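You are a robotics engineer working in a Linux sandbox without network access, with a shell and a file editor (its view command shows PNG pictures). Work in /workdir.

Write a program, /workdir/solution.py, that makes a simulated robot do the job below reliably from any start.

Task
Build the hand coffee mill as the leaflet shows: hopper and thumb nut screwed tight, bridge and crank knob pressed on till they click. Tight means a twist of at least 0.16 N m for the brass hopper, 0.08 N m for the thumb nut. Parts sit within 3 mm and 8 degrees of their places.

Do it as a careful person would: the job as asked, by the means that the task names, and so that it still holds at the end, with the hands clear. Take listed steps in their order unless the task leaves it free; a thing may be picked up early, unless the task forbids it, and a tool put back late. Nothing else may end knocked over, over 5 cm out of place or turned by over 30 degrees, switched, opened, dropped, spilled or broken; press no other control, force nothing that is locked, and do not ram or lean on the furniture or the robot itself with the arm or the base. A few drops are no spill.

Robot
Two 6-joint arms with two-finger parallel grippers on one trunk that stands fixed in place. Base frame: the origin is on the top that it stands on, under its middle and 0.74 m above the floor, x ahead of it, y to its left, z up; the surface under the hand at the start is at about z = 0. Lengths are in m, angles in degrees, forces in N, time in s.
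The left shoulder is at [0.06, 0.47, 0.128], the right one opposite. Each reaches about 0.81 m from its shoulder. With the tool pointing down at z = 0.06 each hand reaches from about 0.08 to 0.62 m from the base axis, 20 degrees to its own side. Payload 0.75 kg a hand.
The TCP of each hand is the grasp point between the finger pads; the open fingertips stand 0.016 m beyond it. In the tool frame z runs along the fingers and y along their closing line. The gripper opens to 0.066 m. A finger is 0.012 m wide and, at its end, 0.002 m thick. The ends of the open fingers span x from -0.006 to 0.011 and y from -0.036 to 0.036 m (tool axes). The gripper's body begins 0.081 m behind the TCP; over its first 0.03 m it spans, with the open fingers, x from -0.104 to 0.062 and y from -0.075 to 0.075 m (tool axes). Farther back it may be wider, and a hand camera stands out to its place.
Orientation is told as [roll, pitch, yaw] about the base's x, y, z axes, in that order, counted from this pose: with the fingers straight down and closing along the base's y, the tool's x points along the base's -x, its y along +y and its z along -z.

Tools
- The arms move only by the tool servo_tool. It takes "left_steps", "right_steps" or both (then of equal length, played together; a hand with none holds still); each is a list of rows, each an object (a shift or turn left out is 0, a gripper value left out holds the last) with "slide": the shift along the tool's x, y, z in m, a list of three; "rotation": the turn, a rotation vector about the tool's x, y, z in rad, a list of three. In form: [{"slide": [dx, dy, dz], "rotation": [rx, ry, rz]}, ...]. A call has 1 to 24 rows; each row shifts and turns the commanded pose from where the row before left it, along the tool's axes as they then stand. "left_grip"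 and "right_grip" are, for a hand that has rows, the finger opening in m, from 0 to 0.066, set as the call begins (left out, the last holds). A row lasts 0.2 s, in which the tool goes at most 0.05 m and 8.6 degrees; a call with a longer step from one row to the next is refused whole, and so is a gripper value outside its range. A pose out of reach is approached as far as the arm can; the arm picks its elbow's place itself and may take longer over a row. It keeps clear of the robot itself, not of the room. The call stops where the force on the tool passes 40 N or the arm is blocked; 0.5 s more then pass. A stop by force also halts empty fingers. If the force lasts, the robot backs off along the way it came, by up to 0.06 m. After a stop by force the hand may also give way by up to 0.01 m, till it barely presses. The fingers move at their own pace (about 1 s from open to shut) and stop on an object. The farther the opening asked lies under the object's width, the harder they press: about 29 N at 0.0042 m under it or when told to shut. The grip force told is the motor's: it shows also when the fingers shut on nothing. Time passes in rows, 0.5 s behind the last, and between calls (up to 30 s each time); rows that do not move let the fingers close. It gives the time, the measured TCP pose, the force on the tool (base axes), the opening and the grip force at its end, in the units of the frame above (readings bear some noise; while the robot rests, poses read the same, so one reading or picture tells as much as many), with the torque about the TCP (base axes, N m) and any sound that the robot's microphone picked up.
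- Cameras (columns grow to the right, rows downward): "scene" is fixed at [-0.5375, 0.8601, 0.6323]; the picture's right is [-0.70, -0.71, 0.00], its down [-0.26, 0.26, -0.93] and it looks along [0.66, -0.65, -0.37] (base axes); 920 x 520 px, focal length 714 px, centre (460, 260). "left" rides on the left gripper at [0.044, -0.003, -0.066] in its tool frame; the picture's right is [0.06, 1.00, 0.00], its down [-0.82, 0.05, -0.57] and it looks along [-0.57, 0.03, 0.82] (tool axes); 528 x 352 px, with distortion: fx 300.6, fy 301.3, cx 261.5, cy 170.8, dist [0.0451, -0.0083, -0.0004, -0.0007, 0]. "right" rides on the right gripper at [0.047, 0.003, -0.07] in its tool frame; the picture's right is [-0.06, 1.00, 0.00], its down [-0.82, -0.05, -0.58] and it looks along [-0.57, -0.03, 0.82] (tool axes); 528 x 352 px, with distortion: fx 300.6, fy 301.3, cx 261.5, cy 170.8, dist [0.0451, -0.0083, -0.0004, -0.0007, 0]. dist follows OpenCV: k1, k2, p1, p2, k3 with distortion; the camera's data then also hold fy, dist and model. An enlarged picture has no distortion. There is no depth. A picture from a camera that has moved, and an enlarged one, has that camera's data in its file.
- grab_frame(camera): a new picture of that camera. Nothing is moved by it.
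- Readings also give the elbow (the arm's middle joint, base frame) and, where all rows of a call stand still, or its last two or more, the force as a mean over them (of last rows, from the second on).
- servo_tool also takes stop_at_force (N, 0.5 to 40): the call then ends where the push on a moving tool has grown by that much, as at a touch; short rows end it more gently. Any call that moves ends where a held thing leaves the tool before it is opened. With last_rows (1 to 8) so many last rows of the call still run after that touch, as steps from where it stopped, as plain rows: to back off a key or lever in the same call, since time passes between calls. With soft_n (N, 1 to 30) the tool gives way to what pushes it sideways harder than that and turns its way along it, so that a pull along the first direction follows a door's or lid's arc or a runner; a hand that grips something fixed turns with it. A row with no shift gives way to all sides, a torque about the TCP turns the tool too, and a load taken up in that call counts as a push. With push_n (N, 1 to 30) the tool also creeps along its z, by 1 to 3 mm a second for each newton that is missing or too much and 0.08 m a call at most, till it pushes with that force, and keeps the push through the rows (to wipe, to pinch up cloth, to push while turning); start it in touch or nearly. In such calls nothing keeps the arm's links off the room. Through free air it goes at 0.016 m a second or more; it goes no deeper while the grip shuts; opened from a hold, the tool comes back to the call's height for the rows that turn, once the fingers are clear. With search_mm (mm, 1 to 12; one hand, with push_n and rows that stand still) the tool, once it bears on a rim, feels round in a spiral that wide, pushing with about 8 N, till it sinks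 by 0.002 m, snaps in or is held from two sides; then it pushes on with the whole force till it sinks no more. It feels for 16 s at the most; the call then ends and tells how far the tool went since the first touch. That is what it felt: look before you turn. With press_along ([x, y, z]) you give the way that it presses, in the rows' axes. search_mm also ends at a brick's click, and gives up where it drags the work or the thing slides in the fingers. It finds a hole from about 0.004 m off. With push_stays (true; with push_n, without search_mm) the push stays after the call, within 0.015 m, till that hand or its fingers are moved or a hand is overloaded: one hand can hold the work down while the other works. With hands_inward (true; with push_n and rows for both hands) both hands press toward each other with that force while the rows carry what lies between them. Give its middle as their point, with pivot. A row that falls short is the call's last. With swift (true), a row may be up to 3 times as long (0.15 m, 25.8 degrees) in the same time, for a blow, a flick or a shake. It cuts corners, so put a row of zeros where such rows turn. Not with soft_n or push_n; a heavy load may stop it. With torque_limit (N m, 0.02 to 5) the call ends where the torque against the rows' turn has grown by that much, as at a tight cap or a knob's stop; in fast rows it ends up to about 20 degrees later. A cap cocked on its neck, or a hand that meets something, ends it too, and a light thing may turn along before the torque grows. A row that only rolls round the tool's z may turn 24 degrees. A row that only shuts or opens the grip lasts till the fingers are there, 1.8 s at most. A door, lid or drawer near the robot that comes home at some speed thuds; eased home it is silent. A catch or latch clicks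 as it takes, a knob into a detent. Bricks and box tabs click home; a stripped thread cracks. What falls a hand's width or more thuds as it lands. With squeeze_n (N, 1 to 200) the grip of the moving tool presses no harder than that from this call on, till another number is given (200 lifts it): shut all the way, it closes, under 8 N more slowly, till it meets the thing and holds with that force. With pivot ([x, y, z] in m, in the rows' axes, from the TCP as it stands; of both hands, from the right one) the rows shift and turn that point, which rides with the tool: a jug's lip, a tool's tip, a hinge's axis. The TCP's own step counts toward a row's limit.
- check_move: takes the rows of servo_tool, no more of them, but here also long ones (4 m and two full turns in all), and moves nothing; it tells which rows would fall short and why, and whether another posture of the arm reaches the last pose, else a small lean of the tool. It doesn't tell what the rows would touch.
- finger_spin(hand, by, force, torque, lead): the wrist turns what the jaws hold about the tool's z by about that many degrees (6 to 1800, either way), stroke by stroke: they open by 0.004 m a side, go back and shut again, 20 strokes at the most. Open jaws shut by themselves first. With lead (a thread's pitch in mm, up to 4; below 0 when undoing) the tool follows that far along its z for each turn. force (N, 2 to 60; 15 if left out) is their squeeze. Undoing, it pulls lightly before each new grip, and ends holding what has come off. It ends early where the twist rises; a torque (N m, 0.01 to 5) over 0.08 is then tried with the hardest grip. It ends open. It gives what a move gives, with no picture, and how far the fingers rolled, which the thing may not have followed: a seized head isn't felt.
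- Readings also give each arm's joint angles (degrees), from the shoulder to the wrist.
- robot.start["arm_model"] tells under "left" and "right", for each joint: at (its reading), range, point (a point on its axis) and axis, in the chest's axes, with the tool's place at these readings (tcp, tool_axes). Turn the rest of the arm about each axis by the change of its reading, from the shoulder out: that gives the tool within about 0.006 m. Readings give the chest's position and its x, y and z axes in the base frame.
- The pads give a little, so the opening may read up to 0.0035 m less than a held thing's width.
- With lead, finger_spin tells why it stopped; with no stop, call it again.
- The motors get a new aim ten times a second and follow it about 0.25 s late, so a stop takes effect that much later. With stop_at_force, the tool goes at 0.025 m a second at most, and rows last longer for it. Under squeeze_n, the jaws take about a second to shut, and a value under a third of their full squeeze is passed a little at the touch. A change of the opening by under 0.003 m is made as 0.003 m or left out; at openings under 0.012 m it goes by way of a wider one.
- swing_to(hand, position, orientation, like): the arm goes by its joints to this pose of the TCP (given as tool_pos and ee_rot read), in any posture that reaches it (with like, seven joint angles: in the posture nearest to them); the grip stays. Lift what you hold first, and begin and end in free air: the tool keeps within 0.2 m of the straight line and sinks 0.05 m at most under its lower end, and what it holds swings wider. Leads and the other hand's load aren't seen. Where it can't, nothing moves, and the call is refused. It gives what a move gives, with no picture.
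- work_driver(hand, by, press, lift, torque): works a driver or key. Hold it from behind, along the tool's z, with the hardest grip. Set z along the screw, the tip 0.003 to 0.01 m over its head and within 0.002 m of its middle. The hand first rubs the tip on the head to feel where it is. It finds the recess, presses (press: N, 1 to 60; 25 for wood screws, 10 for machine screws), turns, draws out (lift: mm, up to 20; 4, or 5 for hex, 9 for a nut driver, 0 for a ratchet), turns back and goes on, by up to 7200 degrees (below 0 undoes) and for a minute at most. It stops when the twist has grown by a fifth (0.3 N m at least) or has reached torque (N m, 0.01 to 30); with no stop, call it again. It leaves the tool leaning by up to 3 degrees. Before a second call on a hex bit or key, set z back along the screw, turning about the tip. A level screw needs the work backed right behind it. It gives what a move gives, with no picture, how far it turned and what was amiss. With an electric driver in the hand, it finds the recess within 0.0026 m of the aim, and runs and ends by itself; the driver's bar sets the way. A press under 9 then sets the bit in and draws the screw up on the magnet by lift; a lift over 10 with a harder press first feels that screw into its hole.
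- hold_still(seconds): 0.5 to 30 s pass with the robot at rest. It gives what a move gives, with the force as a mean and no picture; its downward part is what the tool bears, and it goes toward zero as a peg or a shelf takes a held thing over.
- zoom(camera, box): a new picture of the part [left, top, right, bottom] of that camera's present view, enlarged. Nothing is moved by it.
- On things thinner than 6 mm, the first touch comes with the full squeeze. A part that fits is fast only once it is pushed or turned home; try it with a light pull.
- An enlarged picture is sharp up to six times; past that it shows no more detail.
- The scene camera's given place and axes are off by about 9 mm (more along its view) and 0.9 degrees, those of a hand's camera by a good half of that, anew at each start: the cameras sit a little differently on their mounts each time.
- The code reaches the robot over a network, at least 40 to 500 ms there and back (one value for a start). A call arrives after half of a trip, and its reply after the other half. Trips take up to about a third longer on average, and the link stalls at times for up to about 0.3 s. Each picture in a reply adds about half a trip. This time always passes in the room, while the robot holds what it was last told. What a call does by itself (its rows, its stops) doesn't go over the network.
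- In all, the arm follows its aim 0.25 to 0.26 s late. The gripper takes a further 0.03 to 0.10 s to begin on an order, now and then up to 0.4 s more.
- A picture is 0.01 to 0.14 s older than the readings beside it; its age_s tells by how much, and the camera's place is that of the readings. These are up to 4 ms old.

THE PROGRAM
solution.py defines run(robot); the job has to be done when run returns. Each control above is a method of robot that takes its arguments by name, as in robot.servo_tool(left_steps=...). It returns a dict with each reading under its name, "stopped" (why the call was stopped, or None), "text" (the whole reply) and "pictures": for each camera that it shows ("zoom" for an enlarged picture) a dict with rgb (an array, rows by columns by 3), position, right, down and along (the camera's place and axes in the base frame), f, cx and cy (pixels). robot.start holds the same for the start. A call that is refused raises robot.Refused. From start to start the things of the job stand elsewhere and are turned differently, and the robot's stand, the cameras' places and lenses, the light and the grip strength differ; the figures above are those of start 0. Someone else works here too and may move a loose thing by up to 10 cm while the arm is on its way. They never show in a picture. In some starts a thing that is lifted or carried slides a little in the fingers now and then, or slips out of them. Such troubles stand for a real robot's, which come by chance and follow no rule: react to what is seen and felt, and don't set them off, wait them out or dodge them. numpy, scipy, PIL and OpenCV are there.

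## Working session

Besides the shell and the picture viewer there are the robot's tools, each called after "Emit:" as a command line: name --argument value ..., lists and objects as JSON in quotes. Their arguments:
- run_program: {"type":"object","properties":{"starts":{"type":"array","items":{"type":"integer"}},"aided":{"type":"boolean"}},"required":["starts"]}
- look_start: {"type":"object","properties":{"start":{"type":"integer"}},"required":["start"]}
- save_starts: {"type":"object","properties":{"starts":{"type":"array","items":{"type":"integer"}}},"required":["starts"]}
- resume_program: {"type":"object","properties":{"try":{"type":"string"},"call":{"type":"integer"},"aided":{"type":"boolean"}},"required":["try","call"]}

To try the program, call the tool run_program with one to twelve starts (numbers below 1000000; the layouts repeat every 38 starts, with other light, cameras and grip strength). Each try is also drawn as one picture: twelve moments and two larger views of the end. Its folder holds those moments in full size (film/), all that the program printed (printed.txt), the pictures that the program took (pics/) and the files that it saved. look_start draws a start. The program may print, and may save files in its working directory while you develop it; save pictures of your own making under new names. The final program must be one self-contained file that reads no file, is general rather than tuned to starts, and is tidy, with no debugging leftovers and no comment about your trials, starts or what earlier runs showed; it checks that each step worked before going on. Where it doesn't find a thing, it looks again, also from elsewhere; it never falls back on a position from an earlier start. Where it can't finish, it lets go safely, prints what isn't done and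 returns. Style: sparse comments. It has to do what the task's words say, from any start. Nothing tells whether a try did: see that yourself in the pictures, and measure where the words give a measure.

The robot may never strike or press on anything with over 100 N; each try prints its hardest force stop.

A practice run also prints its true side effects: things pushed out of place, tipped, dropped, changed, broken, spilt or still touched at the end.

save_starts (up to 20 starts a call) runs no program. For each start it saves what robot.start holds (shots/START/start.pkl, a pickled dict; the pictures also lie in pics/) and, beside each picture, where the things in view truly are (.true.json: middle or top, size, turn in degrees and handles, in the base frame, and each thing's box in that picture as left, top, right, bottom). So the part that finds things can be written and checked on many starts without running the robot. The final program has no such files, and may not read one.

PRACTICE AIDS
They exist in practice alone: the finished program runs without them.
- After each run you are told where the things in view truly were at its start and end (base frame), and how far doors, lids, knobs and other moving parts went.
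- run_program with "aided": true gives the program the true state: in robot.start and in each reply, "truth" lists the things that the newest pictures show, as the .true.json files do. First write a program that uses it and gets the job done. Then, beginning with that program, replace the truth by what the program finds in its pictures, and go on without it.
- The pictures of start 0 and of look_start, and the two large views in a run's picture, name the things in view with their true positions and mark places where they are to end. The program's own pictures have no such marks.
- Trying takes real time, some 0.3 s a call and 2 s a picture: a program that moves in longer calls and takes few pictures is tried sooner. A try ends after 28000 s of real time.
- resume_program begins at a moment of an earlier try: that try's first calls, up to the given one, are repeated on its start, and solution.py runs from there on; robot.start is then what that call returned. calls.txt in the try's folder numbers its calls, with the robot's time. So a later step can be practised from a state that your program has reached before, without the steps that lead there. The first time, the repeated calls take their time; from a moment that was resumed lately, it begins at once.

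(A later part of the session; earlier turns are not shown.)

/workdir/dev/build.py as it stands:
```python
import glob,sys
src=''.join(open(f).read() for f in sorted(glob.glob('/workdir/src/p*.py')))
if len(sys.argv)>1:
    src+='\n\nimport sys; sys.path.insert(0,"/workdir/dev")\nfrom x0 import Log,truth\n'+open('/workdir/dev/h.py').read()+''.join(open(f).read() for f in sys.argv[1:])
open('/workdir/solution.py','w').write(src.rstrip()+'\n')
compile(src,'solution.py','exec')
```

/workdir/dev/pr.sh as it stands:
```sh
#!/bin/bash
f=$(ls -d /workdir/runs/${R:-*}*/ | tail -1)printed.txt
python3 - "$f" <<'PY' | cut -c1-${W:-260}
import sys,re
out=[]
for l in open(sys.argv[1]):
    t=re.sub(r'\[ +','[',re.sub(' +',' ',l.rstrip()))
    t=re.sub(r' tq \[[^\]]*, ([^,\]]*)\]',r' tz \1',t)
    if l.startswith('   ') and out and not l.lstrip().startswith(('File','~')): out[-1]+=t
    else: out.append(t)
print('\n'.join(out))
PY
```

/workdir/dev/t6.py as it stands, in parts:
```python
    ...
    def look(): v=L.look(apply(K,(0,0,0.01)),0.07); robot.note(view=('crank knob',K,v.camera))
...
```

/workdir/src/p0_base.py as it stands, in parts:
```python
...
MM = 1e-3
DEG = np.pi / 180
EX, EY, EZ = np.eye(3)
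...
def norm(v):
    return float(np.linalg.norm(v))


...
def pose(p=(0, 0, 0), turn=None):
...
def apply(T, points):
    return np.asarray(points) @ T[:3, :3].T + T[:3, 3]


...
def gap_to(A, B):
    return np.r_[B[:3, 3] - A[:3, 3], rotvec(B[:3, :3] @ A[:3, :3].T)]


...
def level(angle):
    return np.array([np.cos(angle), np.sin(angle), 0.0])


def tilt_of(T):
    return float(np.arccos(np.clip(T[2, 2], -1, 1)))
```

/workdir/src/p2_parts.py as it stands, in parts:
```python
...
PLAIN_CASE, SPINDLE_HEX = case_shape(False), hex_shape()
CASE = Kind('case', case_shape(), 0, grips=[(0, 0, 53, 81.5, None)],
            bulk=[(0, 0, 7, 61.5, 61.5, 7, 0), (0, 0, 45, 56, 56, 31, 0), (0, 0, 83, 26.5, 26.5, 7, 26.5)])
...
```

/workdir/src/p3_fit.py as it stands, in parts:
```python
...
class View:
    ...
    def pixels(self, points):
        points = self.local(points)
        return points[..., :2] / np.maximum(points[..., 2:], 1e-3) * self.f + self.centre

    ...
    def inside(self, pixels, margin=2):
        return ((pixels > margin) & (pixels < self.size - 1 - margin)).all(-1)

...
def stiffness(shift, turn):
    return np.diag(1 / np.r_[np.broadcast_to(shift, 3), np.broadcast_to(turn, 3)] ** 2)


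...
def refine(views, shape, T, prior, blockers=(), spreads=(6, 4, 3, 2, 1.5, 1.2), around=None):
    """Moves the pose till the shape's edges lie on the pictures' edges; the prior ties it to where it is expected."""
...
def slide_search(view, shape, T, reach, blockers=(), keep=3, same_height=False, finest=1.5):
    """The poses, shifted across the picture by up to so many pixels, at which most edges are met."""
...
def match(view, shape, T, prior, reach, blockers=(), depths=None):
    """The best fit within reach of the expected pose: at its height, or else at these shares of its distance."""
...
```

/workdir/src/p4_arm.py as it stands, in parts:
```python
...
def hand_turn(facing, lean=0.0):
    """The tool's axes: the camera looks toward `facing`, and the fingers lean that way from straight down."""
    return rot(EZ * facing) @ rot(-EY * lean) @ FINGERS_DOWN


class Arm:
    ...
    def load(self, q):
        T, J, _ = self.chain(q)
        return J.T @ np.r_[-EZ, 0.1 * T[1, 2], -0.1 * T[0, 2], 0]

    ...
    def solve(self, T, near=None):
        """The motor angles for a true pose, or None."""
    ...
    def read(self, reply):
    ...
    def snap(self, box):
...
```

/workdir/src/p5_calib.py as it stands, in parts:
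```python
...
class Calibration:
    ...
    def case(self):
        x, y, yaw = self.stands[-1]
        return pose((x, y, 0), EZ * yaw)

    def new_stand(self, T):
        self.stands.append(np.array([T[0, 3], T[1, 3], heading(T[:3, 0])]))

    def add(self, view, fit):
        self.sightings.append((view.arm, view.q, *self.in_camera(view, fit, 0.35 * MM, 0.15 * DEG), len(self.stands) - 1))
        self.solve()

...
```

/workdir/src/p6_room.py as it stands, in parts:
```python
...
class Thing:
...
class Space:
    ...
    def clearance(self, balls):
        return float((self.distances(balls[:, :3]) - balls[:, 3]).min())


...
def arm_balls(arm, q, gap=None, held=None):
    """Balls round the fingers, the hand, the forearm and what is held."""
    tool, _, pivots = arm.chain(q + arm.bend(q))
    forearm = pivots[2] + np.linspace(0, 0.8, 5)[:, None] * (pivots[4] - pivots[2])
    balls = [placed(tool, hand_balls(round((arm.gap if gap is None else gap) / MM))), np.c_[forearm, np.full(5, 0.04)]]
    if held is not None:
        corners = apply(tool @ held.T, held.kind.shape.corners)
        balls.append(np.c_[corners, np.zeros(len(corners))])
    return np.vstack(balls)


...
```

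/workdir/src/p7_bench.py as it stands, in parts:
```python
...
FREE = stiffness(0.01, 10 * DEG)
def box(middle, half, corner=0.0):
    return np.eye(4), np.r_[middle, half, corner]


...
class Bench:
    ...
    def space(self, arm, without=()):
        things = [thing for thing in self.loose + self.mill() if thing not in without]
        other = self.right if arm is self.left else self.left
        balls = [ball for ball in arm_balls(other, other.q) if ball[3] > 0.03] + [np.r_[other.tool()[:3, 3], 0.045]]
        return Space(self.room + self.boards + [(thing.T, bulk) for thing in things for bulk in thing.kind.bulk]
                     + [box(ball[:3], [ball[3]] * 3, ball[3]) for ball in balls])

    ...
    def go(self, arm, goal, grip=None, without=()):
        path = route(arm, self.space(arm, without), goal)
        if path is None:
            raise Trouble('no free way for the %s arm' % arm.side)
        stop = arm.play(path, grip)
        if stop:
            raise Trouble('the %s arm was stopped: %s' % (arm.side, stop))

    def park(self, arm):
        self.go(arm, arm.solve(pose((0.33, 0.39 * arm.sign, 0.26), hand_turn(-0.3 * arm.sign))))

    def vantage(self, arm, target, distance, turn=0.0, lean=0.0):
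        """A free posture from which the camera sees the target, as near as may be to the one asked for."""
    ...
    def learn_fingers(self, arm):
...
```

View /tmp/a.png

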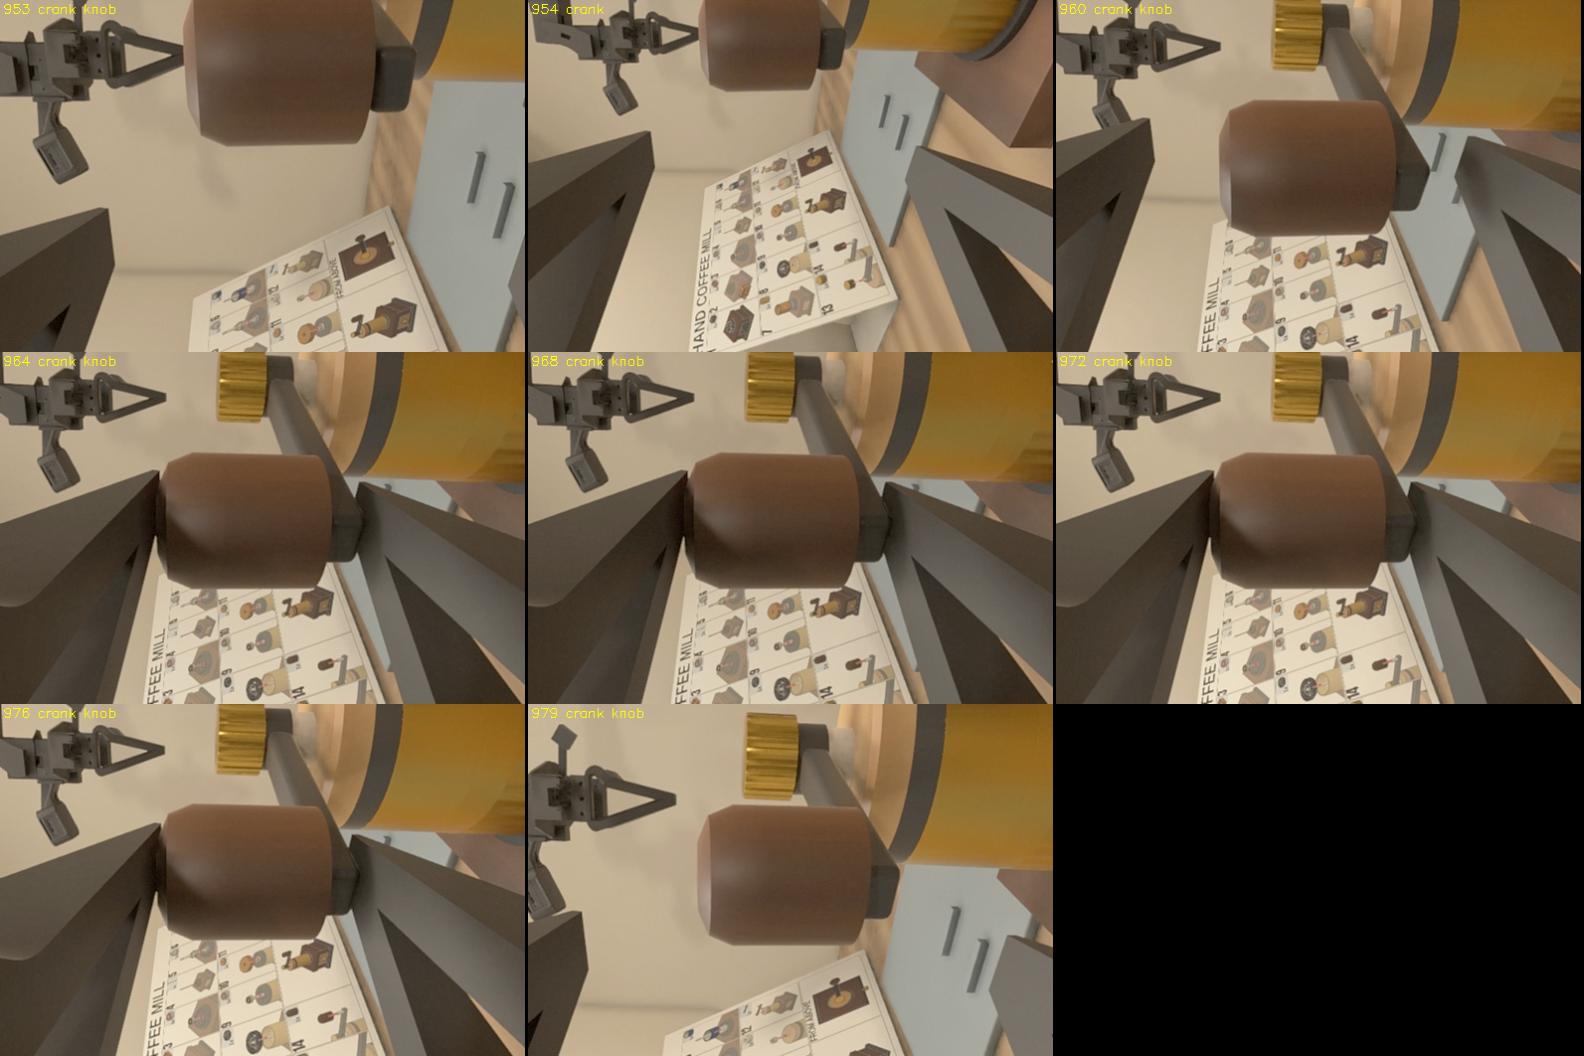

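```bash
cd /workdir
python3 - <<'E'
import json,glob
import numpy as np
for n in range(38):
    seen={}
    for f in glob.glob(f'shots/{n}/**/*.true.json',recursive=True):
        d=json.load(open(f)); d=d['things'] if isinstance(d,dict) else d
        for t in d: seen[t['name']]=t
    o=[]
    for k in ('mill case','burr board','crank board','mill leaflet','spindle','crank'):
        t=seen.get(k); o.append('%s %s %4.0f'%(k[:7],np.round(np.array(t['centre'][:2])*1000).astype(int),t['yaw']) if t else k[:7]+' -')
    print(n,' | '.join(o))
    if n==0: print([(k,t['size']) for k,t in seen.items()])
E
```

```text
0 mill ca [451 -39]    0 | burr bo [360 260]  -90 | crank b [ 360 -290]  -90 | mill le [ 630 -275]  -90 | spindle [445 345]  -90 | crank [ 362 -243]  169
[('mill case', [0.124, 0.124, 0.09]), ('grounds drawer', [0.056, 0.109, 0.04]), ('ball bearing', [0.022, 0.021, 0.008]), ('spindle', [0.014, 0.014, 0.129]), ('cone burr', [0.028, 0.027, 0.02]), ('ring burr', [0.046, 0.046, 0.026]), ('hopper lid', [0.06, 0.06, 0.011]), ('spacer', [0.018, 0.017, 0.008]), ('crank', [0.095, 0.021, 0.026]), ('brass hopper', [0.06, 0.06, 0.062]), ('bearing bridge', [0.06, 0.06, 0.014]), ('thumb nut', [0.024, 0.024, 0.015]), ('crank knob', [0.028, 0.028, 0.032]), ('burr board', [0.26, 0.28, 0.034]), ('crank board', [0.26, 0.28, 0.016]), ('mill leaflet', [0.42, 0.193, 0.265])]
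1 mill ca [367  -9]   19 | burr bo [353 275]  -98 | crank b [ 322 -291]  -89 | mill le [ 580 -275]  -90 | spindle [448 348]  -98 | crank [ 329 -312]  -90
2 mill ca [337 -27] -166 | burr bo [360 260]  -90 | crank b [ 369 -313]  -89 | mill le - | spindle [445 345]  -90 | crank [ 326 -339]  -69
3 mill ca [350 -29]  -99 | burr bo [354 255]  -84 | crank b [ 362 -266]  -91 | mill le - | spindle [431 348]  -84 | crank [ 368 -392]   60
4 mill ca [320 -18]    4 | burr bo [372 275]  -88 | crank b [ 370 -293]  -89 | mill le - | spindle [453 363]  -88 | crank [ 379 -302]  -63
5 mill ca [315  17] -172 | burr bo [360 260]  -90 | crank b [ 373 -287]  -91 | mill le - | spindle [445 345]  -90 | crank [ 388 -408]   70
6 mill ca [384  -1]  -82 | burr bo [364 257]  -91 | crank b [ 360 -290]  -90 | mill le - | spindle [450 341]  -91 | crank [ 408 -271]  143
7 mill ca [416 -17]   96 | burr bo [360 260]  -90 | crank b [ 366 -295]  -89 | mill le - | spindle [445 345]  -90 | crank [ 401 -234]   74
8 mill ca [440  -1] -180 | burr bo [374 266]  -95 | crank b [ 370 -299]  -88 | mill le - | spindle [467 343]  -95 | crank [ 384 -179] -138
9 mill ca [331  -3]  -42 | burr bo [360 260]  -90 | crank b [ 360 -290]  -90 | mill le - | spindle [445 345]  -90 | crank [ 330 -368]  118
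10 mill ca [374 -44]   -3 | burr bo [308 251]  -90 | crank b [ 310 -286]  -90 | mill le - | spindle [393 336]  -90 | crank [ 290 -386]  145
11 mill ca [420 -25]  -67 | burr bo [404 237] -103 | crank b [ 360 -290]  -90 | mill le - | spindle [506 301] -103 | crank [ 393 -249]  -80
12 mill ca [316 -14]  120 | burr bo [386 280]  -99 | crank b [ 365 -273]  -90 | mill le - | spindle [484 350]  -99 | crank [ 441 -193]  113
13 mill ca [302 -18]   -5 | burr bo [387 272]  -75 | crank b [ 360 -290]  -90 | mill le - | spindle [447 377]  -75 | crank [ 328 -429]   88
14 mill ca [332  -9]   43 | burr bo [359 263]  -90 | crank b [ 371 -256]  -87 | mill le - | spindle [445 348]  -90 | crank [ 336 -197]    2
15 mill ca [279 -40]  124 | burr bo [313 229]  -80 | crank b [ 310 -290]  -90 | mill le - | spindle [381 328]  -80 | crank [ 296 -281]   19
16 mill ca [413   1]  -80 | burr bo [362 289]  -85 | crank b [ 352 -321]  -93 | mill le - | spindle [439 381]  -85 | crank [ 324 -215]  -30
17 mill ca [434 -60]  -68 | burr bo - | crank b [ 362 -338]  -90 | mill le [ 630 -275]  -90 | spindle [445 345]  -90 | crank [ 430 -265]  -96
18 mill ca [362 -11] -168 | burr bo [359 261]  -88 | crank b [ 366 -283]  -87 | mill le - | spindle [442 348]  -88 | crank [ 335 -306]   48
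19 mill ca [441 -68]   -1 | burr bo [379 289]  -76 | crank b [ 372 -298]  -88 | mill le [ 630 -275]  -90 | spindle [441 392]  -76 | crank [ 461 -262] -133
20 mill ca [401 -13] -140 | burr bo [378 269]  -93 | crank b [ 365 -314]  -90 | mill le - | spindle [467 350]  -93 | crank [ 392 -158]   -1
21 mill ca [424 -13]   76 | burr bo [360 260]  -90 | crank b [ 336 -306]  -98 | mill le - | spindle [445 345]  -90 | crank [ 410 -415] -169
22 mill ca [350  -6] -146 | burr bo [325 290]  -89 | crank b [ 360 -290]  -90 | mill le [ 623 -258]  -91 | spindle [408 377]  -89 | crank [ 469 -389]   70
23 mill ca [425 -18]  -96 | burr bo [360 260]  -90 | crank b [ 352 -315]  -89 | mill le [ 614 -240]  -92 | spindle - | crank [ 483 -207]  -89
24 mill ca [423  15]  -49 | burr bo [360 260]  -90 | crank b [ 360 -290]  -90 | mill le - | spindle [445 345]  -90 | crank [ 313 -163]   -8
25 mill ca [336 -12]  118 | burr bo [375 245]  -88 | crank b [ 367 -332]  -95 | mill le [ 630 -275]  -90 | spindle - | crank [ 372 -269] -169
26 mill ca [385 -58]   77 | burr bo [361 278]  -90 | crank b [ 360 -290]  -90 | mill le - | spindle [446 363]  -90 | crank [ 365 -229]  -90
27 mill ca [338   8]  158 | burr bo [374 292]  -91 | crank b [ 361 -300]  -92 | mill le - | spindle [460 377]  -91 | crank [ 400 -388]   85
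28 mill ca [338  -1]  163 | burr bo [360 260]  -90 | crank b [ 366 -285]  -92 | mill le [ 628 -338]  -90 | spindle - | crank [ 394 -293]   50
29 mill ca [334 -15]  -62 | burr bo [362 216]  -89 | crank b [ 365 -283]  -90 | mill le [ 630 -275]  -90 | spindle [446 302]  -89 | crank [ 470 -315] -148
30 mill ca [375   3]   96 | burr bo [345 244]  -87 | crank b [ 368 -296]  -91 | mill le - | spindle [426 333]  -87 | crank [ 397 -175] -110
31 mill ca [333 -35] -168 | burr bo [375 265]  -86 | crank b [ 362 -299]  -89 | mill le - | spindle [454 356]  -86 | crank [ 376 -220] -145
32 mill ca [352 -16]  164 | burr bo [315 238]  -90 | crank b [ 310 -290]  -90 | mill le - | spindle [401 323]  -90 | crank [ 404 -263]  -21
33 mill ca [299 -36]  -95 | burr bo [409 253]  -98 | crank b [ 366 -297]  -94 | mill le - | spindle [505 325]  -98 | crank [ 428 -425]  -96
34 mill ca [292 -40]   58 | burr bo - | crank b [ 305 -297]  -85 | mill le [ 573 -309]  -89 | spindle [405 319]  -90 | crank [ 314 -378]  -97
35 mill ca [368  -8]    3 | burr bo [328 305]  -95 | crank b [ 315 -290]  -89 | mill le - | spindle [420 383]  -95 | crank [ 371 -140]  132
36 mill ca [389 -41] -164 | burr bo [342 219]  -92 | crank b [ 357 -313]  -90 | mill le - | spindle [430 301]  -92 | crank [ 403 -426] -177
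37 mill ca [412 -33]  113 | burr bo [361 288]  -95 | crank b [ 366 -292]  -89 | mill le [ 626 -304]  -91 | spindle [453 365]  -95 | crank [ 454 -351]   26
```

```bash
cd /workdir; cat > dev/s1.py <<'E'
U=np.r_[[MM]*3,[DEG]*3]
def find_case(view,around,reach):
    found,steps=[],np.arange(-reach,reach+0.01,0.06)
    for x,y,yaw in product(steps,steps,np.arange(0,90,15)*DEG):
        T=pose(around*(1,1,0)+(x,y,0),EZ*yaw)
        if view.inside(view.pixels(apply(T,CASE.middle))):
            found+=slide_search(view,PLAIN_CASE,T,0.04*view.f/norm(T[:3,3]-view.eye),keep=1,same_height=True,finest=3.0)
    found.sort(key=lambda item:-item[0])
    fits=[refine([view],PLAIN_CASE,T,stiffness(0.03,10*DEG),(),(10,8,6,5,4,3,2,1.5,1.2)) for _,T in found[:6]]
    fit=max(fits,key=lambda fit:fit.score*min(fit.count,150))
    print('find case',[round(s,2) for s,_ in found[:6]],[round(f.score,2) for f in fits],fit.T[:3,3]/MM,tilt_of(fit.T)/DEG)
    return fit
def run(robot):
    import time
    robot=Log(robot); b=Bench(robot); t0=time.time()
    b.boards=[box((0.3,0,0),(0.7,0.7,0.145)),box((0.82,0,0),(0.3,0.7,0.28))]
    def note(tag,v,T=None): robot.note(view=(tag,T,v.camera),q=v.q,side=v.arm.side,gap=v.arm.gap,tool=v.tool)
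    for arm in b.arms: b.learn_fingers(arm)
    b.park(b.right)
    for arm in b.arms:
        mid=np.array([0.36,0,0.045]) if b.case is None else b.case.middle
        b.go(arm,b.vantage(arm,mid,0.34)); v=arm.look(); fit=find_case(v,mid,0.15 if b.case is None else 0.06); note('first',v,fit.T)
        if b.case is None: b.calibration.new_stand(fit.T)
        b.calibration.add(v,fit); b.case=Thing(CASE,b.calibration.case)
        for turn,lean,d in [(0,15,.28),(55,10,.27),(-50,5,.27),(90,20,.28),(0,-15,.25)]:
            b.go(arm,b.vantage(arm,b.case.middle,d,turn*DEG*arm.sign,lean*DEG)); v=arm.look(b.case.middle,0.2)
            fit=match(v,PLAIN_CASE,b.case.T,FREE,0.03,depths=(0.93,1,1.07)); note('sight',v,fit.T)
            print('case',arm.side,round(fit.score,2),gap_to(b.case.T,fit.T)/U)
            if fit.score>0.5: b.calibration.add(v,fit); b.case.T=b.calibration.case
        print(arm.errors[:6]/DEG,arm.errors[6:9]/MM,arm.errors[9:]/DEG,b.calibration.stands)
        for r,h in ((0.37,80),(0.37,45),(0.37,10),(0.16,20),(0.16,70)):
            a=-h*DEG*arm.sign; q=arm.solve(pose(arm.shoulder*(1,1,0)+level(a)*r+EZ*0.22,hand_turn(a)))
            b.go(arm,q)
            for bx in ((0,0,264,176),(264,0,528,176),(132,150,396,326)): note('tile',arm.snap(bx))
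        b.park(arm)
    robot.note(errors=[a.errors for a in b.arms],stands=b.calibration.stands)
    print('time',time.time()-t0)
E
python3 dev/build.py dev/s1.py
```

```text
(no output)
```

Emit:
run_program --starts '[0,5,9,20]' --aided true

```text
start 0: the program crashed; ended at 116 s after 71 calls; force stops 0; side effects: none; picture: runs/037_start0/film.png
truly, at the start (base frame, m): mill case middle [0.451, -0.039, 0.045], turned 0.0 degrees; grounds drawer middle [0.138, 0.158, 0.02], turned 17.0 degrees; ball bearing middle [0.28, 0.37, 0.013], turned 20.0 degrees; spindle middle [0.445, 0.345, 0.074], turned -90.0 degrees; cone burr middle [0.337, 0.302, 0.019], turned -173.0 degrees; ring burr middle [0.513, 0.279, 0.019], turned 57.0 degrees; hopper lid middle [0.302, -0.317, 0.015], turned 101.0 degrees; spacer middle [0.116, -0.31, 0.004], turned -56.0 degrees; crank middle [0.362, -0.243, 0.024], turned 169.0 degrees; brass hopper middle [0.462, 0.177, 0.04], turned -147.0 degrees; bearing bridge middle [0.146, -0.218, 0.007], turned -60.0 degrees; thumb nut middle [0.456, -0.146, 0.012], turned 2.0 degrees; crank knob middle [0.458, -0.212, 0.025], turned -98.0 degrees; burr board middle [0.36, 0.26, 0.017], turned -90.0 degrees; crank board middle [0.36, -0.29, 0.008], turned -90.0 degrees; mill leaflet middle [0.63, -0.275, 0.133], turned -90.0 degrees
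truly, at the end (base frame, m): mill case middle [0.451, -0.039, 0.045], turned 0.0 degrees; grounds drawer middle [0.138, 0.158, 0.02], turned 17.0 degrees; ball bearing middle [0.28, 0.37, 0.013], turned 20.0 degrees; spindle middle [0.445, 0.345, 0.074], turned -90.0 degrees; cone burr middle [0.337, 0.302, 0.019], turned -173.0 degrees; ring burr middle [0.513, 0.279, 0.019], turned 57.0 degrees; hopper lid middle [0.302, -0.317, 0.015], turned 101.0 degrees; spacer middle [0.116, -0.31, 0.004], turned -56.0 degrees; crank middle [0.362, -0.243, 0.024], turned 169.0 degrees; brass hopper middle [0.462, 0.177, 0.04], turned -147.0 degrees; bearing bridge middle [0.146, -0.218, 0.007], turned -60.0 degrees; thumb nut middle [0.456, -0.146, 0.012], turned 2.0 degrees; crank knob middle [0.458, -0.212, 0.025], turned -98.0 degrees; burr board middle [0.36, 0.26, 0.017], turned -90.0 degrees; crank board middle [0.36, -0.29, 0.008], turned -90.0 degrees
fingers left 0.95 [  6.85  -2.3  -16.17   3.38   2.39  -8.92]
fingers left 0.99 [ 0.36  0.07 -1.03 -3.21  0.1  -5.29]
fingers right 0.93 [ 0.5   0.39 -4.51 -5.71 -3.96  6.48]
fingers right 0.89 [-0.22 -0.03  0.5  -1.39 -2.99 -2.35]
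find case [0.34, 0.32, 0.28, 0.28, 0.25, 0.25] [0.72, 0.02, 0.72, 0.71, 0.23, 0.53] [439.69 -35.73  -7.67] 2.5725205766561774
case left 0.79 [0.92 3.34 0.78 0.1  0.1  0.03]
case left 0.79 [ 0.62  0.57  1.28  0.14 -0.14  0.15]
case left 0.79 [-0.06 -0.64 -0.48 -0.06  0.08 -0.15]
case left 0.78 [-0.4  -0.69  0.01 -0.15  0.19 -0.06]
case left 0.79 [-0.48  0.28 -0.09 -0.03  0.07 -0.  ]
[-0.03 -0.01  0.42 -1.85 -2.39  1.28] [  2.1    3.81 -17.78] [ 0.09  0.49 -0.46 -0.05  0.26  0.24 -0.1 ] [array([ 0.46, -0.03,  0.  ])]
find case [0.32, 0.26, 0.26, 0.24, 0.24, 0.23] [0.76, 0.75, 0.57, 0.58, 0.58, 0.56] [446.48 -41.2   -1.73] 0.9290905072809805
case right 0.79 [-0.48  0.22  1.11  0.02  0.05  0.03]
case right 0.78 [-1.76 -1.75 -0.1   0.04  0.28  0.05]
case right 0.79 [-1.01  0.38 -0.3   0.18  0.11  0.28]
case right 0.8 [-0.8  -0.39 -0.02  0.08  0.2   0.04]
case right 0.75 [-0.01  0.42 -0.89  0.23 -0.15  0.06]
[ 0.05  0.16 -0.17 -0.67 -1.28  1.61] [-0.74  2.65 -3.42] [ 0.42  0.22  0.33 -0.1   0.76  0.27  0.23] [array([ 0.46, -0.04, -0.01])]
Traceback (most recent call last):
  File "solution.py", line 1172, in run
    b.go(arm,q)
    ~~~~^^^^^^^
  File "solution.py", line 955, in go
    raise Trouble('the %s arm was stopped: %s' % (arm.side, stop))
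<run_path>.Trouble: the right arm was stopped: stopped in row 7 (right hand): the arm was blocked (upper arm on something outside); the commanded pose is now the measured one

start 5: the program crashed; ended at 110 s after 74 calls; force stops 0; side effects: none; picture: runs/037_start5/film.png
truly, at the start (base frame, m): mill case middle [0.315, 0.017, 0.045], turned -172.0 degrees; grounds drawer middle [0.234, 0.354, 0.029], turned -12.0 degrees; ball bearing middle [0.191, 0.25, 0.004], turned 157.0 degrees; ball bearing middle [0.268, 0.125, 0.01], turned 17.0 degrees; spindle middle [0.445, 0.345, 0.074], turned -90.0 degrees; cone burr middle [0.332, 0.343, 0.019], turned -173.0 degrees; ring burr middle [0.481, 0.268, 0.022], turned -146.0 degrees; hopper lid middle [0.229, -0.394, 0.014], turned 110.0 degrees; spacer middle [0.264, -0.206, 0.013], turned -164.0 degrees; crank middle [0.388, -0.408, 0.022], turned 70.0 degrees; brass hopper middle [0.512, 0.377, 0.036], turned -8.0 degrees; bearing bridge middle [0.154, -0.23, 0.007], turned 69.0 degrees; thumb nut middle [0.414, -0.288, 0.017], turned -129.0 degrees; crank knob middle [0.466, -0.449, 0.014], turned -6.0 degrees; burr board middle [0.36, 0.26, 0.017], turned -90.0 degrees; crank board middle [0.373, -0.287, 0.008], turned -91.0 degrees
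truly, at the end (base frame, m): mill case middle [0.315, 0.017, 0.045], turned -172.0 degrees; grounds drawer middle [0.234, 0.354, 0.029], turned -12.0 degrees; ball bearing middle [0.191, 0.25, 0.004], turned 157.0 degrees; ball bearing middle [0.268, 0.125, 0.01], turned 17.0 degrees; spindle middle [0.445, 0.345, 0.074], turned -90.0 degrees; cone burr middle [0.332, 0.343, 0.019], turned -173.0 degrees; ring burr middle [0.481, 0.268, 0.022], turned -146.0 degrees; hopper lid middle [0.229, -0.394, 0.014], turned 110.0 degrees; spacer middle [0.264, -0.206, 0.013], turned -164.0 degrees; crank middle [0.388, -0.408, 0.022], turned 70.0 degrees; brass hopper middle [0.512, 0.377, 0.036], turned -8.0 degrees; bearing bridge middle [0.154, -0.23, 0.007], turned 69.0 degrees; thumb nut middle [0.414, -0.288, 0.017], turned -129.0 degrees; crank knob middle [0.466, -0.449, 0.014], turned -6.0 degrees; burr board middle [0.36, 0.26, 0.017], turned -90.0 degrees; crank board middle [0.373, -0.287, 0.008], turned -91.0 degrees
fingers left 0.97 [-1.9   1.69  7.39  0.76 -0.63 -3.25]
fingers left 0.99 [ 0.08  0.08 -0.19 -2.02 -0.27 -0.97]
fingers right 0.95 [ 0.08 -2.23  4.57  2.89  0.02  2.47]
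fingers right 0.98 [ 0.11 -0.09 -0.35  5.03 -0.45  5.13]
find case [0.28, 0.26, 0.24, 0.24, 0.24, 0.23] [0.82, 0.82, 0.62, 0.0, 0.0, 0.0] [311.19  24.37  -4.64] 1.4786551426846921
case left 0.82 [ 0.58  0.95  0.01  0.03 -0.06  0.24]
case left 0.84 [ 1.63  1.3  -0.92  0.48 -0.32  0.1 ]
case left 0.8 [ 1.33  0.61  1.24  0.13 -0.5   0.13]
case left 0.84 [ 0.5  -0.76 -0.76 -0.19 -0.49 -0.06]
case left 0.85 [ 0.8  -0.13 -0.7  -0.26 -0.53 -0.05]
[ 0.03 -0.   -0.27 -0.61 -1.09 -0.13] [-1.5  -2.09  6.78] [ 0.33 -0.28 -0.16 -0.32 -0.05  0.65 -1.27] [array([0.32, 0.02, 0.14])]
find case [0.31, 0.27, 0.24, 0.24, 0.23, 0.23] [0.78, 0.78, 0.57, 0.78, 0.59, 0.57] [300.1   28.62   3.75] 3.983087027243643
case right 0.82 [-1.14  0.56  0.44  0.08  0.09  0.18]
case right 0.88 [ 0.1   0.85 -0.13  0.31 -0.08  0.03]
case right 0.8 [-0.63 -0.14 -0.03  0.07  0.15  0.01]
case right 0.79 [-0.48 -0.11  0.23  0.33 -0.    0.14]
case right 0.83 [ 0.11  0.12 -0.41  0.16 -0.06  0.05]
[ 0.9   0.5  -0.8  -3.4   1.15 -0.28] [ 3.19 -2.44  3.22] [ 0.1  -0.56 -0.01  0.42  0.29  0.35  0.4 ] [array([0.32, 0.01, 0.13])]
Traceback (most recent call last):
  File "solution.py", line 1172, in run
    b.go(arm,q)
    ~~~~^^^^^^^
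  File "solution.py", line 955, in go
    raise Trouble('the %s arm was stopped: %s' % (arm.side, stop))
<run_path>.Trouble: the right arm was stopped: stopped in row 7 (right hand): the arm was blocked (upper arm on something outside); the commanded pose is now the measured one

start 9: the program crashed; ended at 124 s after 73 calls; force stops 0; side effects: none; picture: runs/037_start9/film.png
truly, at the start (base frame, m): mill case middle [0.331, -0.003, 0.045], turned -42.0 degrees; grounds drawer middle [0.231, 0.337, 0.029], turned 10.0 degrees; ball bearing middle [0.298, 0.245, 0.013], turned 38.0 degrees; ball bearing middle [0.153, 0.28, 0.004], turned -60.0 degrees; spindle middle [0.445, 0.345, 0.074], turned -90.0 degrees; cone burr middle [0.431, 0.14, 0.019], turned -87.0 degrees; ring burr middle [0.39, 0.368, 0.022], turned 33.0 degrees; hopper lid middle [0.227, -0.301, 0.015], turned 18.0 degrees; spacer middle [0.21, -0.374, 0.004], turned 92.0 degrees; crank middle [0.33, -0.368, 0.022], turned 118.0 degrees; brass hopper middle [0.489, 0.262, 0.04], turned 172.0 degrees; bearing bridge middle [0.249, -0.163, 0.016], turned -55.0 degrees; thumb nut middle [0.404, -0.212, 0.017], turned 28.0 degrees; crank knob middle [0.412, -0.136, 0.014], turned -172.0 degrees; burr board middle [0.36, 0.26, 0.017], turned -90.0 degrees; crank board middle [0.36, -0.29, 0.008], turned -90.0 degrees
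truly, at the end (base frame, m): mill case middle [0.331, -0.003, 0.045], turned -42.0 degrees; grounds drawer middle [0.231, 0.337, 0.029], turned 10.0 degrees; ball bearing middle [0.298, 0.245, 0.013], turned 38.0 degrees; ball bearing middle [0.153, 0.28, 0.004], turned -60.0 degrees; spindle middle [0.445, 0.345, 0.074], turned -90.0 degrees; cone burr middle [0.431, 0.14, 0.019], turned -87.0 degrees; ring burr middle [0.39, 0.368, 0.022], turned 33.0 degrees; hopper lid middle [0.227, -0.301, 0.015], turned 18.0 degrees; spacer middle [0.21, -0.374, 0.004], turned 92.0 degrees; crank middle [0.33, -0.368, 0.022], turned 118.0 degrees; brass hopper middle [0.489, 0.262, 0.04], turned 172.0 degrees; bearing bridge middle [0.249, -0.163, 0.016], turned -55.0 degrees; thumb nut middle [0.404, -0.212, 0.017], turned 28.0 degrees; crank knob middle [0.412, -0.136, 0.014], turned -172.0 degrees; crank board middle [0.36, -0.29, 0.008], turned -90.0 degrees; burr board middle [0.36, 0.26, 0.017], turned -90.0 degrees
fingers left 0.98 [-0.12  3.36 -4.25 -4.37 -2.79  0.97]
fingers left 0.98 [-0.08  0.01  0.1  -1.98 -1.49 -0.49]
fingers right 0.97 [-8.31 -5.23  7.16  1.58  7.1   4.51]
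fingers right 0.99 [-0.09 -0.07  0.09  4.19  3.24  4.03]
find case [0.26, 0.25, 0.24, 0.23, 0.23, 0.22] [0.75, 0.75, 0.75, 0.1, 0.75, 0.56] [342.42   7.27  -1.42] 0.6973749467956057
case left 0.78 [-2.33 -0.82  0.16 -0.35  0.4   0.03]
case left 0.78 [-0.34  2.14 -0.6   0.06 -0.04 -0.15]
case left 0.76 [-0.91 -1.02  0.17  0.26  0.29 -0.19]
case left 0.75 [-0.33  0.15 -0.35 -0.2   0.15  0.04]
case left 0.78 [-0.03 -0.06  0.22 -0.16 -0.   -0.04]
[ 0.01  0.23 -0.02 -0.14 -0.97 -5.8 ] [-3.43  2.89 -3.48] [ 0.38  0.09  0.23 -0.54  0.12  0.42 -0.09] [array([ 0.33, -0.  ,  0.84])]
find case [0.32, 0.27, 0.25, 0.23, 0.23, 0.22] [0.79, 0.79, 0.79, 0.59, 0.79, 0.57] [349.84  14.93   7.39] 3.9228126405108843
case right 0.82 [ 0.63 -0.72  0.33  0.01 -0.06  0.03]
case right 0.86 [1.19 1.62 0.51 0.41 0.08 0.  ]
case right 0.8 [-0.98  1.72  0.37 -0.13 -0.01 -0.1 ]
case right 0.79 [-0.02  0.11 -0.23 -0.01  0.34 -0.03]
case right 0.84 [ 0.19  0.43  0.04  0.14 -0.05 -0.13]
[-1.82 -0.15 -0.1   1.96  4.04 -2.61] [ 5.89  1.93 10.27] [-0.55 -0.21  0.15 -0.06 -0.23  0.02 -0.6 ] [array([ 0.33, -0.01,  0.82])]
Traceback (most recent call last):
  File "solution.py", line 1172, in run
    b.go(arm,q)
    ~~~~^^^^^^^
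  File "solution.py", line 955, in go
    raise Trouble('the %s arm was stopped: %s' % (arm.side, stop))
<run_path>.Trouble: the right arm was stopped: stopped in row 8 (right hand): the arm was blocked (upper arm on something outside); the commanded pose is now the measured one

start 20: the program crashed; ended at 106 s after 71 calls; force stops 0; side effects: none; picture: runs/037_start20/film.png
truly, at the start (base frame, m): mill case middle [0.401, -0.013, 0.045], turned -140.0 degrees; grounds drawer middle [0.218, 0.147, 0.027], turned -41.0 degrees; ball bearing middle [0.133, 0.276, 0.004], turned -166.0 degrees; ball bearing middle [0.208, 0.4, 0.004], turned 99.0 degrees; spindle middle [0.467, 0.35, 0.074], turned -93.0 degrees; cone burr middle [0.432, 0.31, 0.019], turned 87.0 degrees; ring burr middle [0.506, 0.286, 0.022], turned -136.0 degrees; hopper lid middle [0.136, -0.21, 0.006], turned 13.0 degrees; spacer middle [0.306, -0.239, 0.013], turned -2.0 degrees; crank middle [0.392, -0.158, 0.008], turned -1.0 degrees; brass hopper middle [0.482, 0.187, 0.04], turned 40.0 degrees; bearing bridge middle [0.179, -0.334, 0.007], turned -164.0 degrees; thumb nut middle [0.448, -0.402, 0.017], turned 158.0 degrees; crank knob middle [0.453, -0.327, 0.025], turned 92.0 degrees; crank board middle [0.365, -0.314, 0.008], turned -90.0 degrees; burr board middle [0.378, 0.269, 0.017], turned -93.0 degrees
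truly, at the end (base frame, m): mill case middle [0.401, -0.013, 0.045], turned -140.0 degrees; grounds drawer middle [0.218, 0.147, 0.027], turned -41.0 degrees; ball bearing middle [0.133, 0.276, 0.004], turned -166.0 degrees; ball bearing middle [0.208, 0.4, 0.004], turned 99.0 degrees; spindle middle [0.467, 0.35, 0.074], turned -93.0 degrees; cone burr middle [0.432, 0.31, 0.019], turned 87.0 degrees; ring burr middle [0.506, 0.286, 0.022], turned -136.0 degrees; hopper lid middle [0.136, -0.21, 0.006], turned 13.0 degrees; spacer middle [0.306, -0.239, 0.013], turned -2.0 degrees; crank middle [0.392, -0.158, 0.008], turned -1.0 degrees; brass hopper middle [0.482, 0.187, 0.04], turned 40.0 degrees; bearing bridge middle [0.179, -0.334, 0.007], turned -164.0 degrees; thumb nut middle [0.448, -0.402, 0.017], turned 158.0 degrees; crank knob middle [0.453, -0.327, 0.025], turned 92.0 degrees; crank board middle [0.365, -0.314, 0.008], turned -90.0 degrees; burr board middle [0.378, 0.269, 0.017], turned -93.0 degrees
fingers left 0.97 [  6.16   2.22 -13.63   5.42   2.    -7.74]
fingers left 0.94 [-0.18  0.07  0.23 -0.33  1.25 -1.83]
fingers right 0.95 [-1.64  1.31 -0.76  0.16  5.07  5.56]
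fingers right 0.97 [ 0.17 -0.11 -0.63  2.9   0.71  1.98]
find case [0.31, 0.26, 0.26, 0.24, 0.24, 0.22] [0.31, 0.78, 0.78, 0.78, 0.78, 0.58] [415.64  -2.7    1.43] 3.292159180057793
case left 0.78 [-0.73 -1.96  0.14 -0.26 -0.18 -0.12]
case left 0.8 [ 0.15 -0.69 -0.48 -0.14  0.39  0.02]
case left 0.78 [-0.69  1.63 -1.37  0.01 -0.21  0.04]
case left 0.8 [ 0.04  0.26  0.29  0.01  0.13 -0.04]
case left 0.8 [-0.21 -0.23  0.03 -0.1  -0.07 -0.05]
[-0.03 -0.19 -0.02  3.29 -0.34 -1.  ] [ -1.6    2.03 -14.34] [-0.26 -0.   -0.44  0.27  0.74 -0.26  0.54] [array([ 0.39, -0.02,  0.69])]
find case [0.32, 0.27, 0.26, 0.24, 0.23, 0.22] [0.74, 0.74, 0.74, 0.51, 0.52, 0.51] [384.71 -15.94  -9.12] 2.9909388926745857
case right 0.78 [ 1.53 -0.91  0.82  0.01 -0.1  -0.23]
case right 0.77 [ 0.08 -0.05  0.4  -0.07 -0.09  0.01]
case right 0.75 [ 0.74  2.06  1.96 -0.07 -0.03  0.03]
case right 0.76 [ 0.87 -0.09 -0.7  -0.01 -0.24 -0.01]
case right 0.78 [ 0.25 -0.31  0.13 -0.12 -0.14 -0.08]
[ 1.05 -0.28 -0.13 -2.54 -1.5   1.95] [-1.5   1.81 -0.3 ] [-0.14  0.15  0.26  0.16 -0.27 -0.42 -0.  ] [array([ 0.4 , -0.01,  0.71])]
Traceback (most recent call last):
  File "solution.py", line 1172, in run
    b.go(arm,q)
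    ~~~~^^^^^^^
  File "solution.py", line 955, in go
    raise Trouble('the %s arm was stopped: %s' % (arm.side, stop))
<run_path>.Trouble: the right arm was stopped: stopped in row 7 (right hand): the arm was blocked (upper arm on something outside); the commanded pose is now the measured one
```

```bash
cd /workdir; for r in 037 038 039 040; do R=$r bash dev/pr.sh; done
```

```text
fingers left 0.98 [-0.12 3.36 -4.25 -4.37 -2.79 0.97]
fingers left 0.98 [-0.08 0.01 0.1 -1.98 -1.49 -0.49]
fingers right 0.97 [-8.31 -5.23 7.16 1.58 7.1 4.51]
fingers right 0.99 [-0.09 -0.07 0.09 4.19 3.24 4.03]
find case [0.26, 0.25, 0.24, 0.23, 0.23, 0.22] [0.75, 0.75, 0.75, 0.1, 0.75, 0.56] [342.42 7.27 -1.42] 0.6973749467956057
case left 0.78 [-2.33 -0.82 0.16 -0.35 0.4 0.03]
case left 0.78 [-0.34 2.14 -0.6 0.06 -0.04 -0.15]
case left 0.76 [-0.91 -1.02 0.17 0.26 0.29 -0.19]
case left 0.75 [-0.33 0.15 -0.35 -0.2 0.15 0.04]
case left 0.78 [-0.03 -0.06 0.22 -0.16 -0. -0.04]
[0.01 0.23 -0.02 -0.14 -0.97 -5.8 ] [-3.43 2.89 -3.48] [0.38 0.09 0.23 -0.54 0.12 0.42 -0.09] [array([0.33, -0. , 0.84])]
find case [0.32, 0.27, 0.25, 0.23, 0.23, 0.22] [0.79, 0.79, 0.79, 0.59, 0.79, 0.57] [349.84 14.93 7.39] 3.9228126405108843
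case right 0.82 [0.63 -0.72 0.33 0.01 -0.06 0.03]
case right 0.86 [1.19 1.62 0.51 0.41 0.08 0. ]
case right 0.8 [-0.98 1.72 0.37 -0.13 -0.01 -0.1 ]
case right 0.79 [-0.02 0.11 -0.23 -0.01 0.34 -0.03]
case right 0.84 [0.19 0.43 0.04 0.14 -0.05 -0.13]
[-1.82 -0.15 -0.1 1.96 4.04 -2.61] [5.89 1.93 10.27] [-0.55 -0.21 0.15 -0.06 -0.23 0.02 -0.6 ] [array([0.33, -0.01, 0.82])]
Traceback (most recent call last):
 File "solution.py", line 1172, in run b.go(arm,q)
 File "solution.py", line 955, in go raise Trouble('the %s arm was stopped: %s' % (arm.side, stop))
<run_path>.Trouble: the right arm was stopped: stopped in row 8 (right hand): the arm was blocked (upper arm on something outside); the commanded pose is now the measured onels: cannot access '/workdir/runs/038*/': No such file or directory
Traceback (most recent call last):
  File "<stdin>", line 3, in <module>
FileNotFoundError: [Errno 2] No such file or directory: 'printed.txt'
ls: cannot access '/workdir/runs/039*/': No such file or directory
Traceback (most recent call last):
  File "<stdin>", line 3, in <module>
FileNotFoundError: [Errno 2] No such file or directory: 'printed.txt'
ls: cannot access '/workdir/runs/040*/': No such file or directory
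Traceback (most recent call last):
  File "<stdin>", line 3, in <module>
FileNotFoundError: [Errno 2] No such file or directory: 'printed.txt'
```

```bash
cd /workdir; ls runs | tail -5; python3 - <<'E'
import sys; sys.path.insert(0,'dev')
from x0 import *
import glob
np.set_printoptions(precision=3,suppress=True)
for f in sorted(glob.glob('runs/037_*/log.pkl')):
    L=load(f); m=[x for x in L if x[1]=='servo_tool' and 'right_elbow' in x[3]]
    print(f,[ (d['right_elbow'],d['right_joint angles'][:4]) for n,_,_,d in m[-2:]], min(d['right_elbow'][1] for _,_,_,d in m[:-1]))
print(L[0][3]['arm_model']['right']['point'],L[0][3]['right_elbow'])
E
```

```text
036_start14
037_start0
037_start20
037_start5
037_start9
runs/037_start0/log.pkl [([-0.073, -0.518, 0.3989], [19.9, -38.8, 0.0, 124.8]), ([-0.049, -0.558, 0.4], [39.0, -38.5, 0.0, 124.6])] -0.518
runs/037_start20/log.pkl [([-0.0721, -0.5151, 0.4], [18.9, -38.3, 0.0, 124.8]), ([-0.0469, -0.5559, 0.4009], [38.9, -38.0, 0.0, 125.0])] -0.5151
runs/037_start5/log.pkl [([-0.0758, -0.5161, 0.3979], [18.8, -39.2, 0.0, 125.5]), ([-0.0481, -0.562, 0.399], [40.6, -38.8, 0.0, 125.6])] -0.5161
runs/037_start9/log.pkl [([-0.069, -0.521, 0.4009], [21.8, -38.2, 0.0, 124.7]), ([-0.0271, -0.5741, 0.4021], [50.1, -37.6, 0.0, 124.9])] -0.521
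[[0.06, -0.47, -0.048], [0.06, -0.47, 0.0], [0.06, -0.47, 0.0], [0.1637, -0.3321, 0.2526], [0.2812, -0.1758, 0.2945], [0.34, -0.0976, 0.3154], [0.3386, -0.0993, 0.2107]] [0.1638, -0.3319, 0.381]
```

View /workdir/runs/037_start9/film.png

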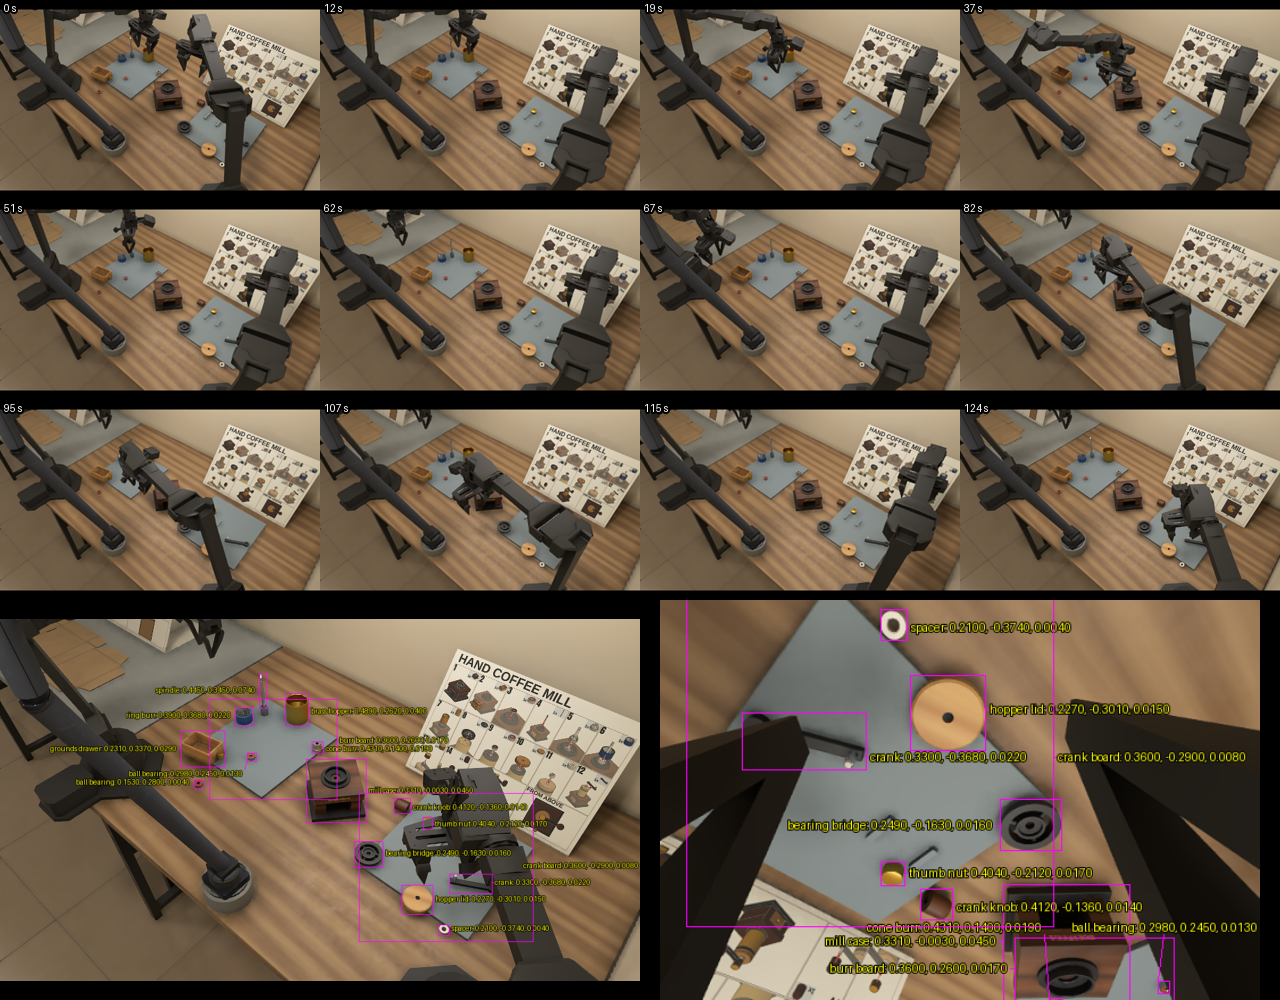

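```bash
cd /workdir; python3 - <<'E'
s=open('src/p6_room.py').read()
s=s.replace("np.c_[forearm, np.full(5, 0.04)]]","np.c_[forearm, (0.055, 0.045, 0.04, 0.04, 0.04)]]")
open('src/p6_room.py','w').write(s)
s=open('dev/s1.py').read()
s=s.replace("for r,h in ((0.37,80),(0.37,45),(0.37,10),(0.16,20),(0.16,70)):","for r,h,l in ((0.38,80,-10),(0.38,45,-10),(0.38,10,-10),(0.22,10,-28),(0.22,45,-28),(0.22,80,-28)):")
s=s.replace("hand_turn(a)))\n","hand_turn(a,l*DEG)))\n            print(q/DEG,b.space(arm).clearance(arm_balls(arm,q)))\n")
open('dev/s1.py','w').write(s)
s=open('dev/h.py').read()
s=s.replace("np.set_printoptions(","""import builtins
_out=None
def print(*a,**k):
    global _out
    _out=_out or open('out.txt','w'); builtins.print(*a,**k,file=_out,flush=True)
np.set_printoptions(""",1)
open('dev/h.py','w').write(s)
s=open('dev/pr.sh').read()
s=s.replace('f=$(ls -d /workdir/runs/${R:-*}*/ | tail -1)printed.txt','f=$(ls -d /workdir/runs/${R:-*}*/ | tail -1)out.txt')
open('dev/pr.sh','w').write(s)
E
python3 dev/build.py dev/s1.py
```

```text
(no output)
```

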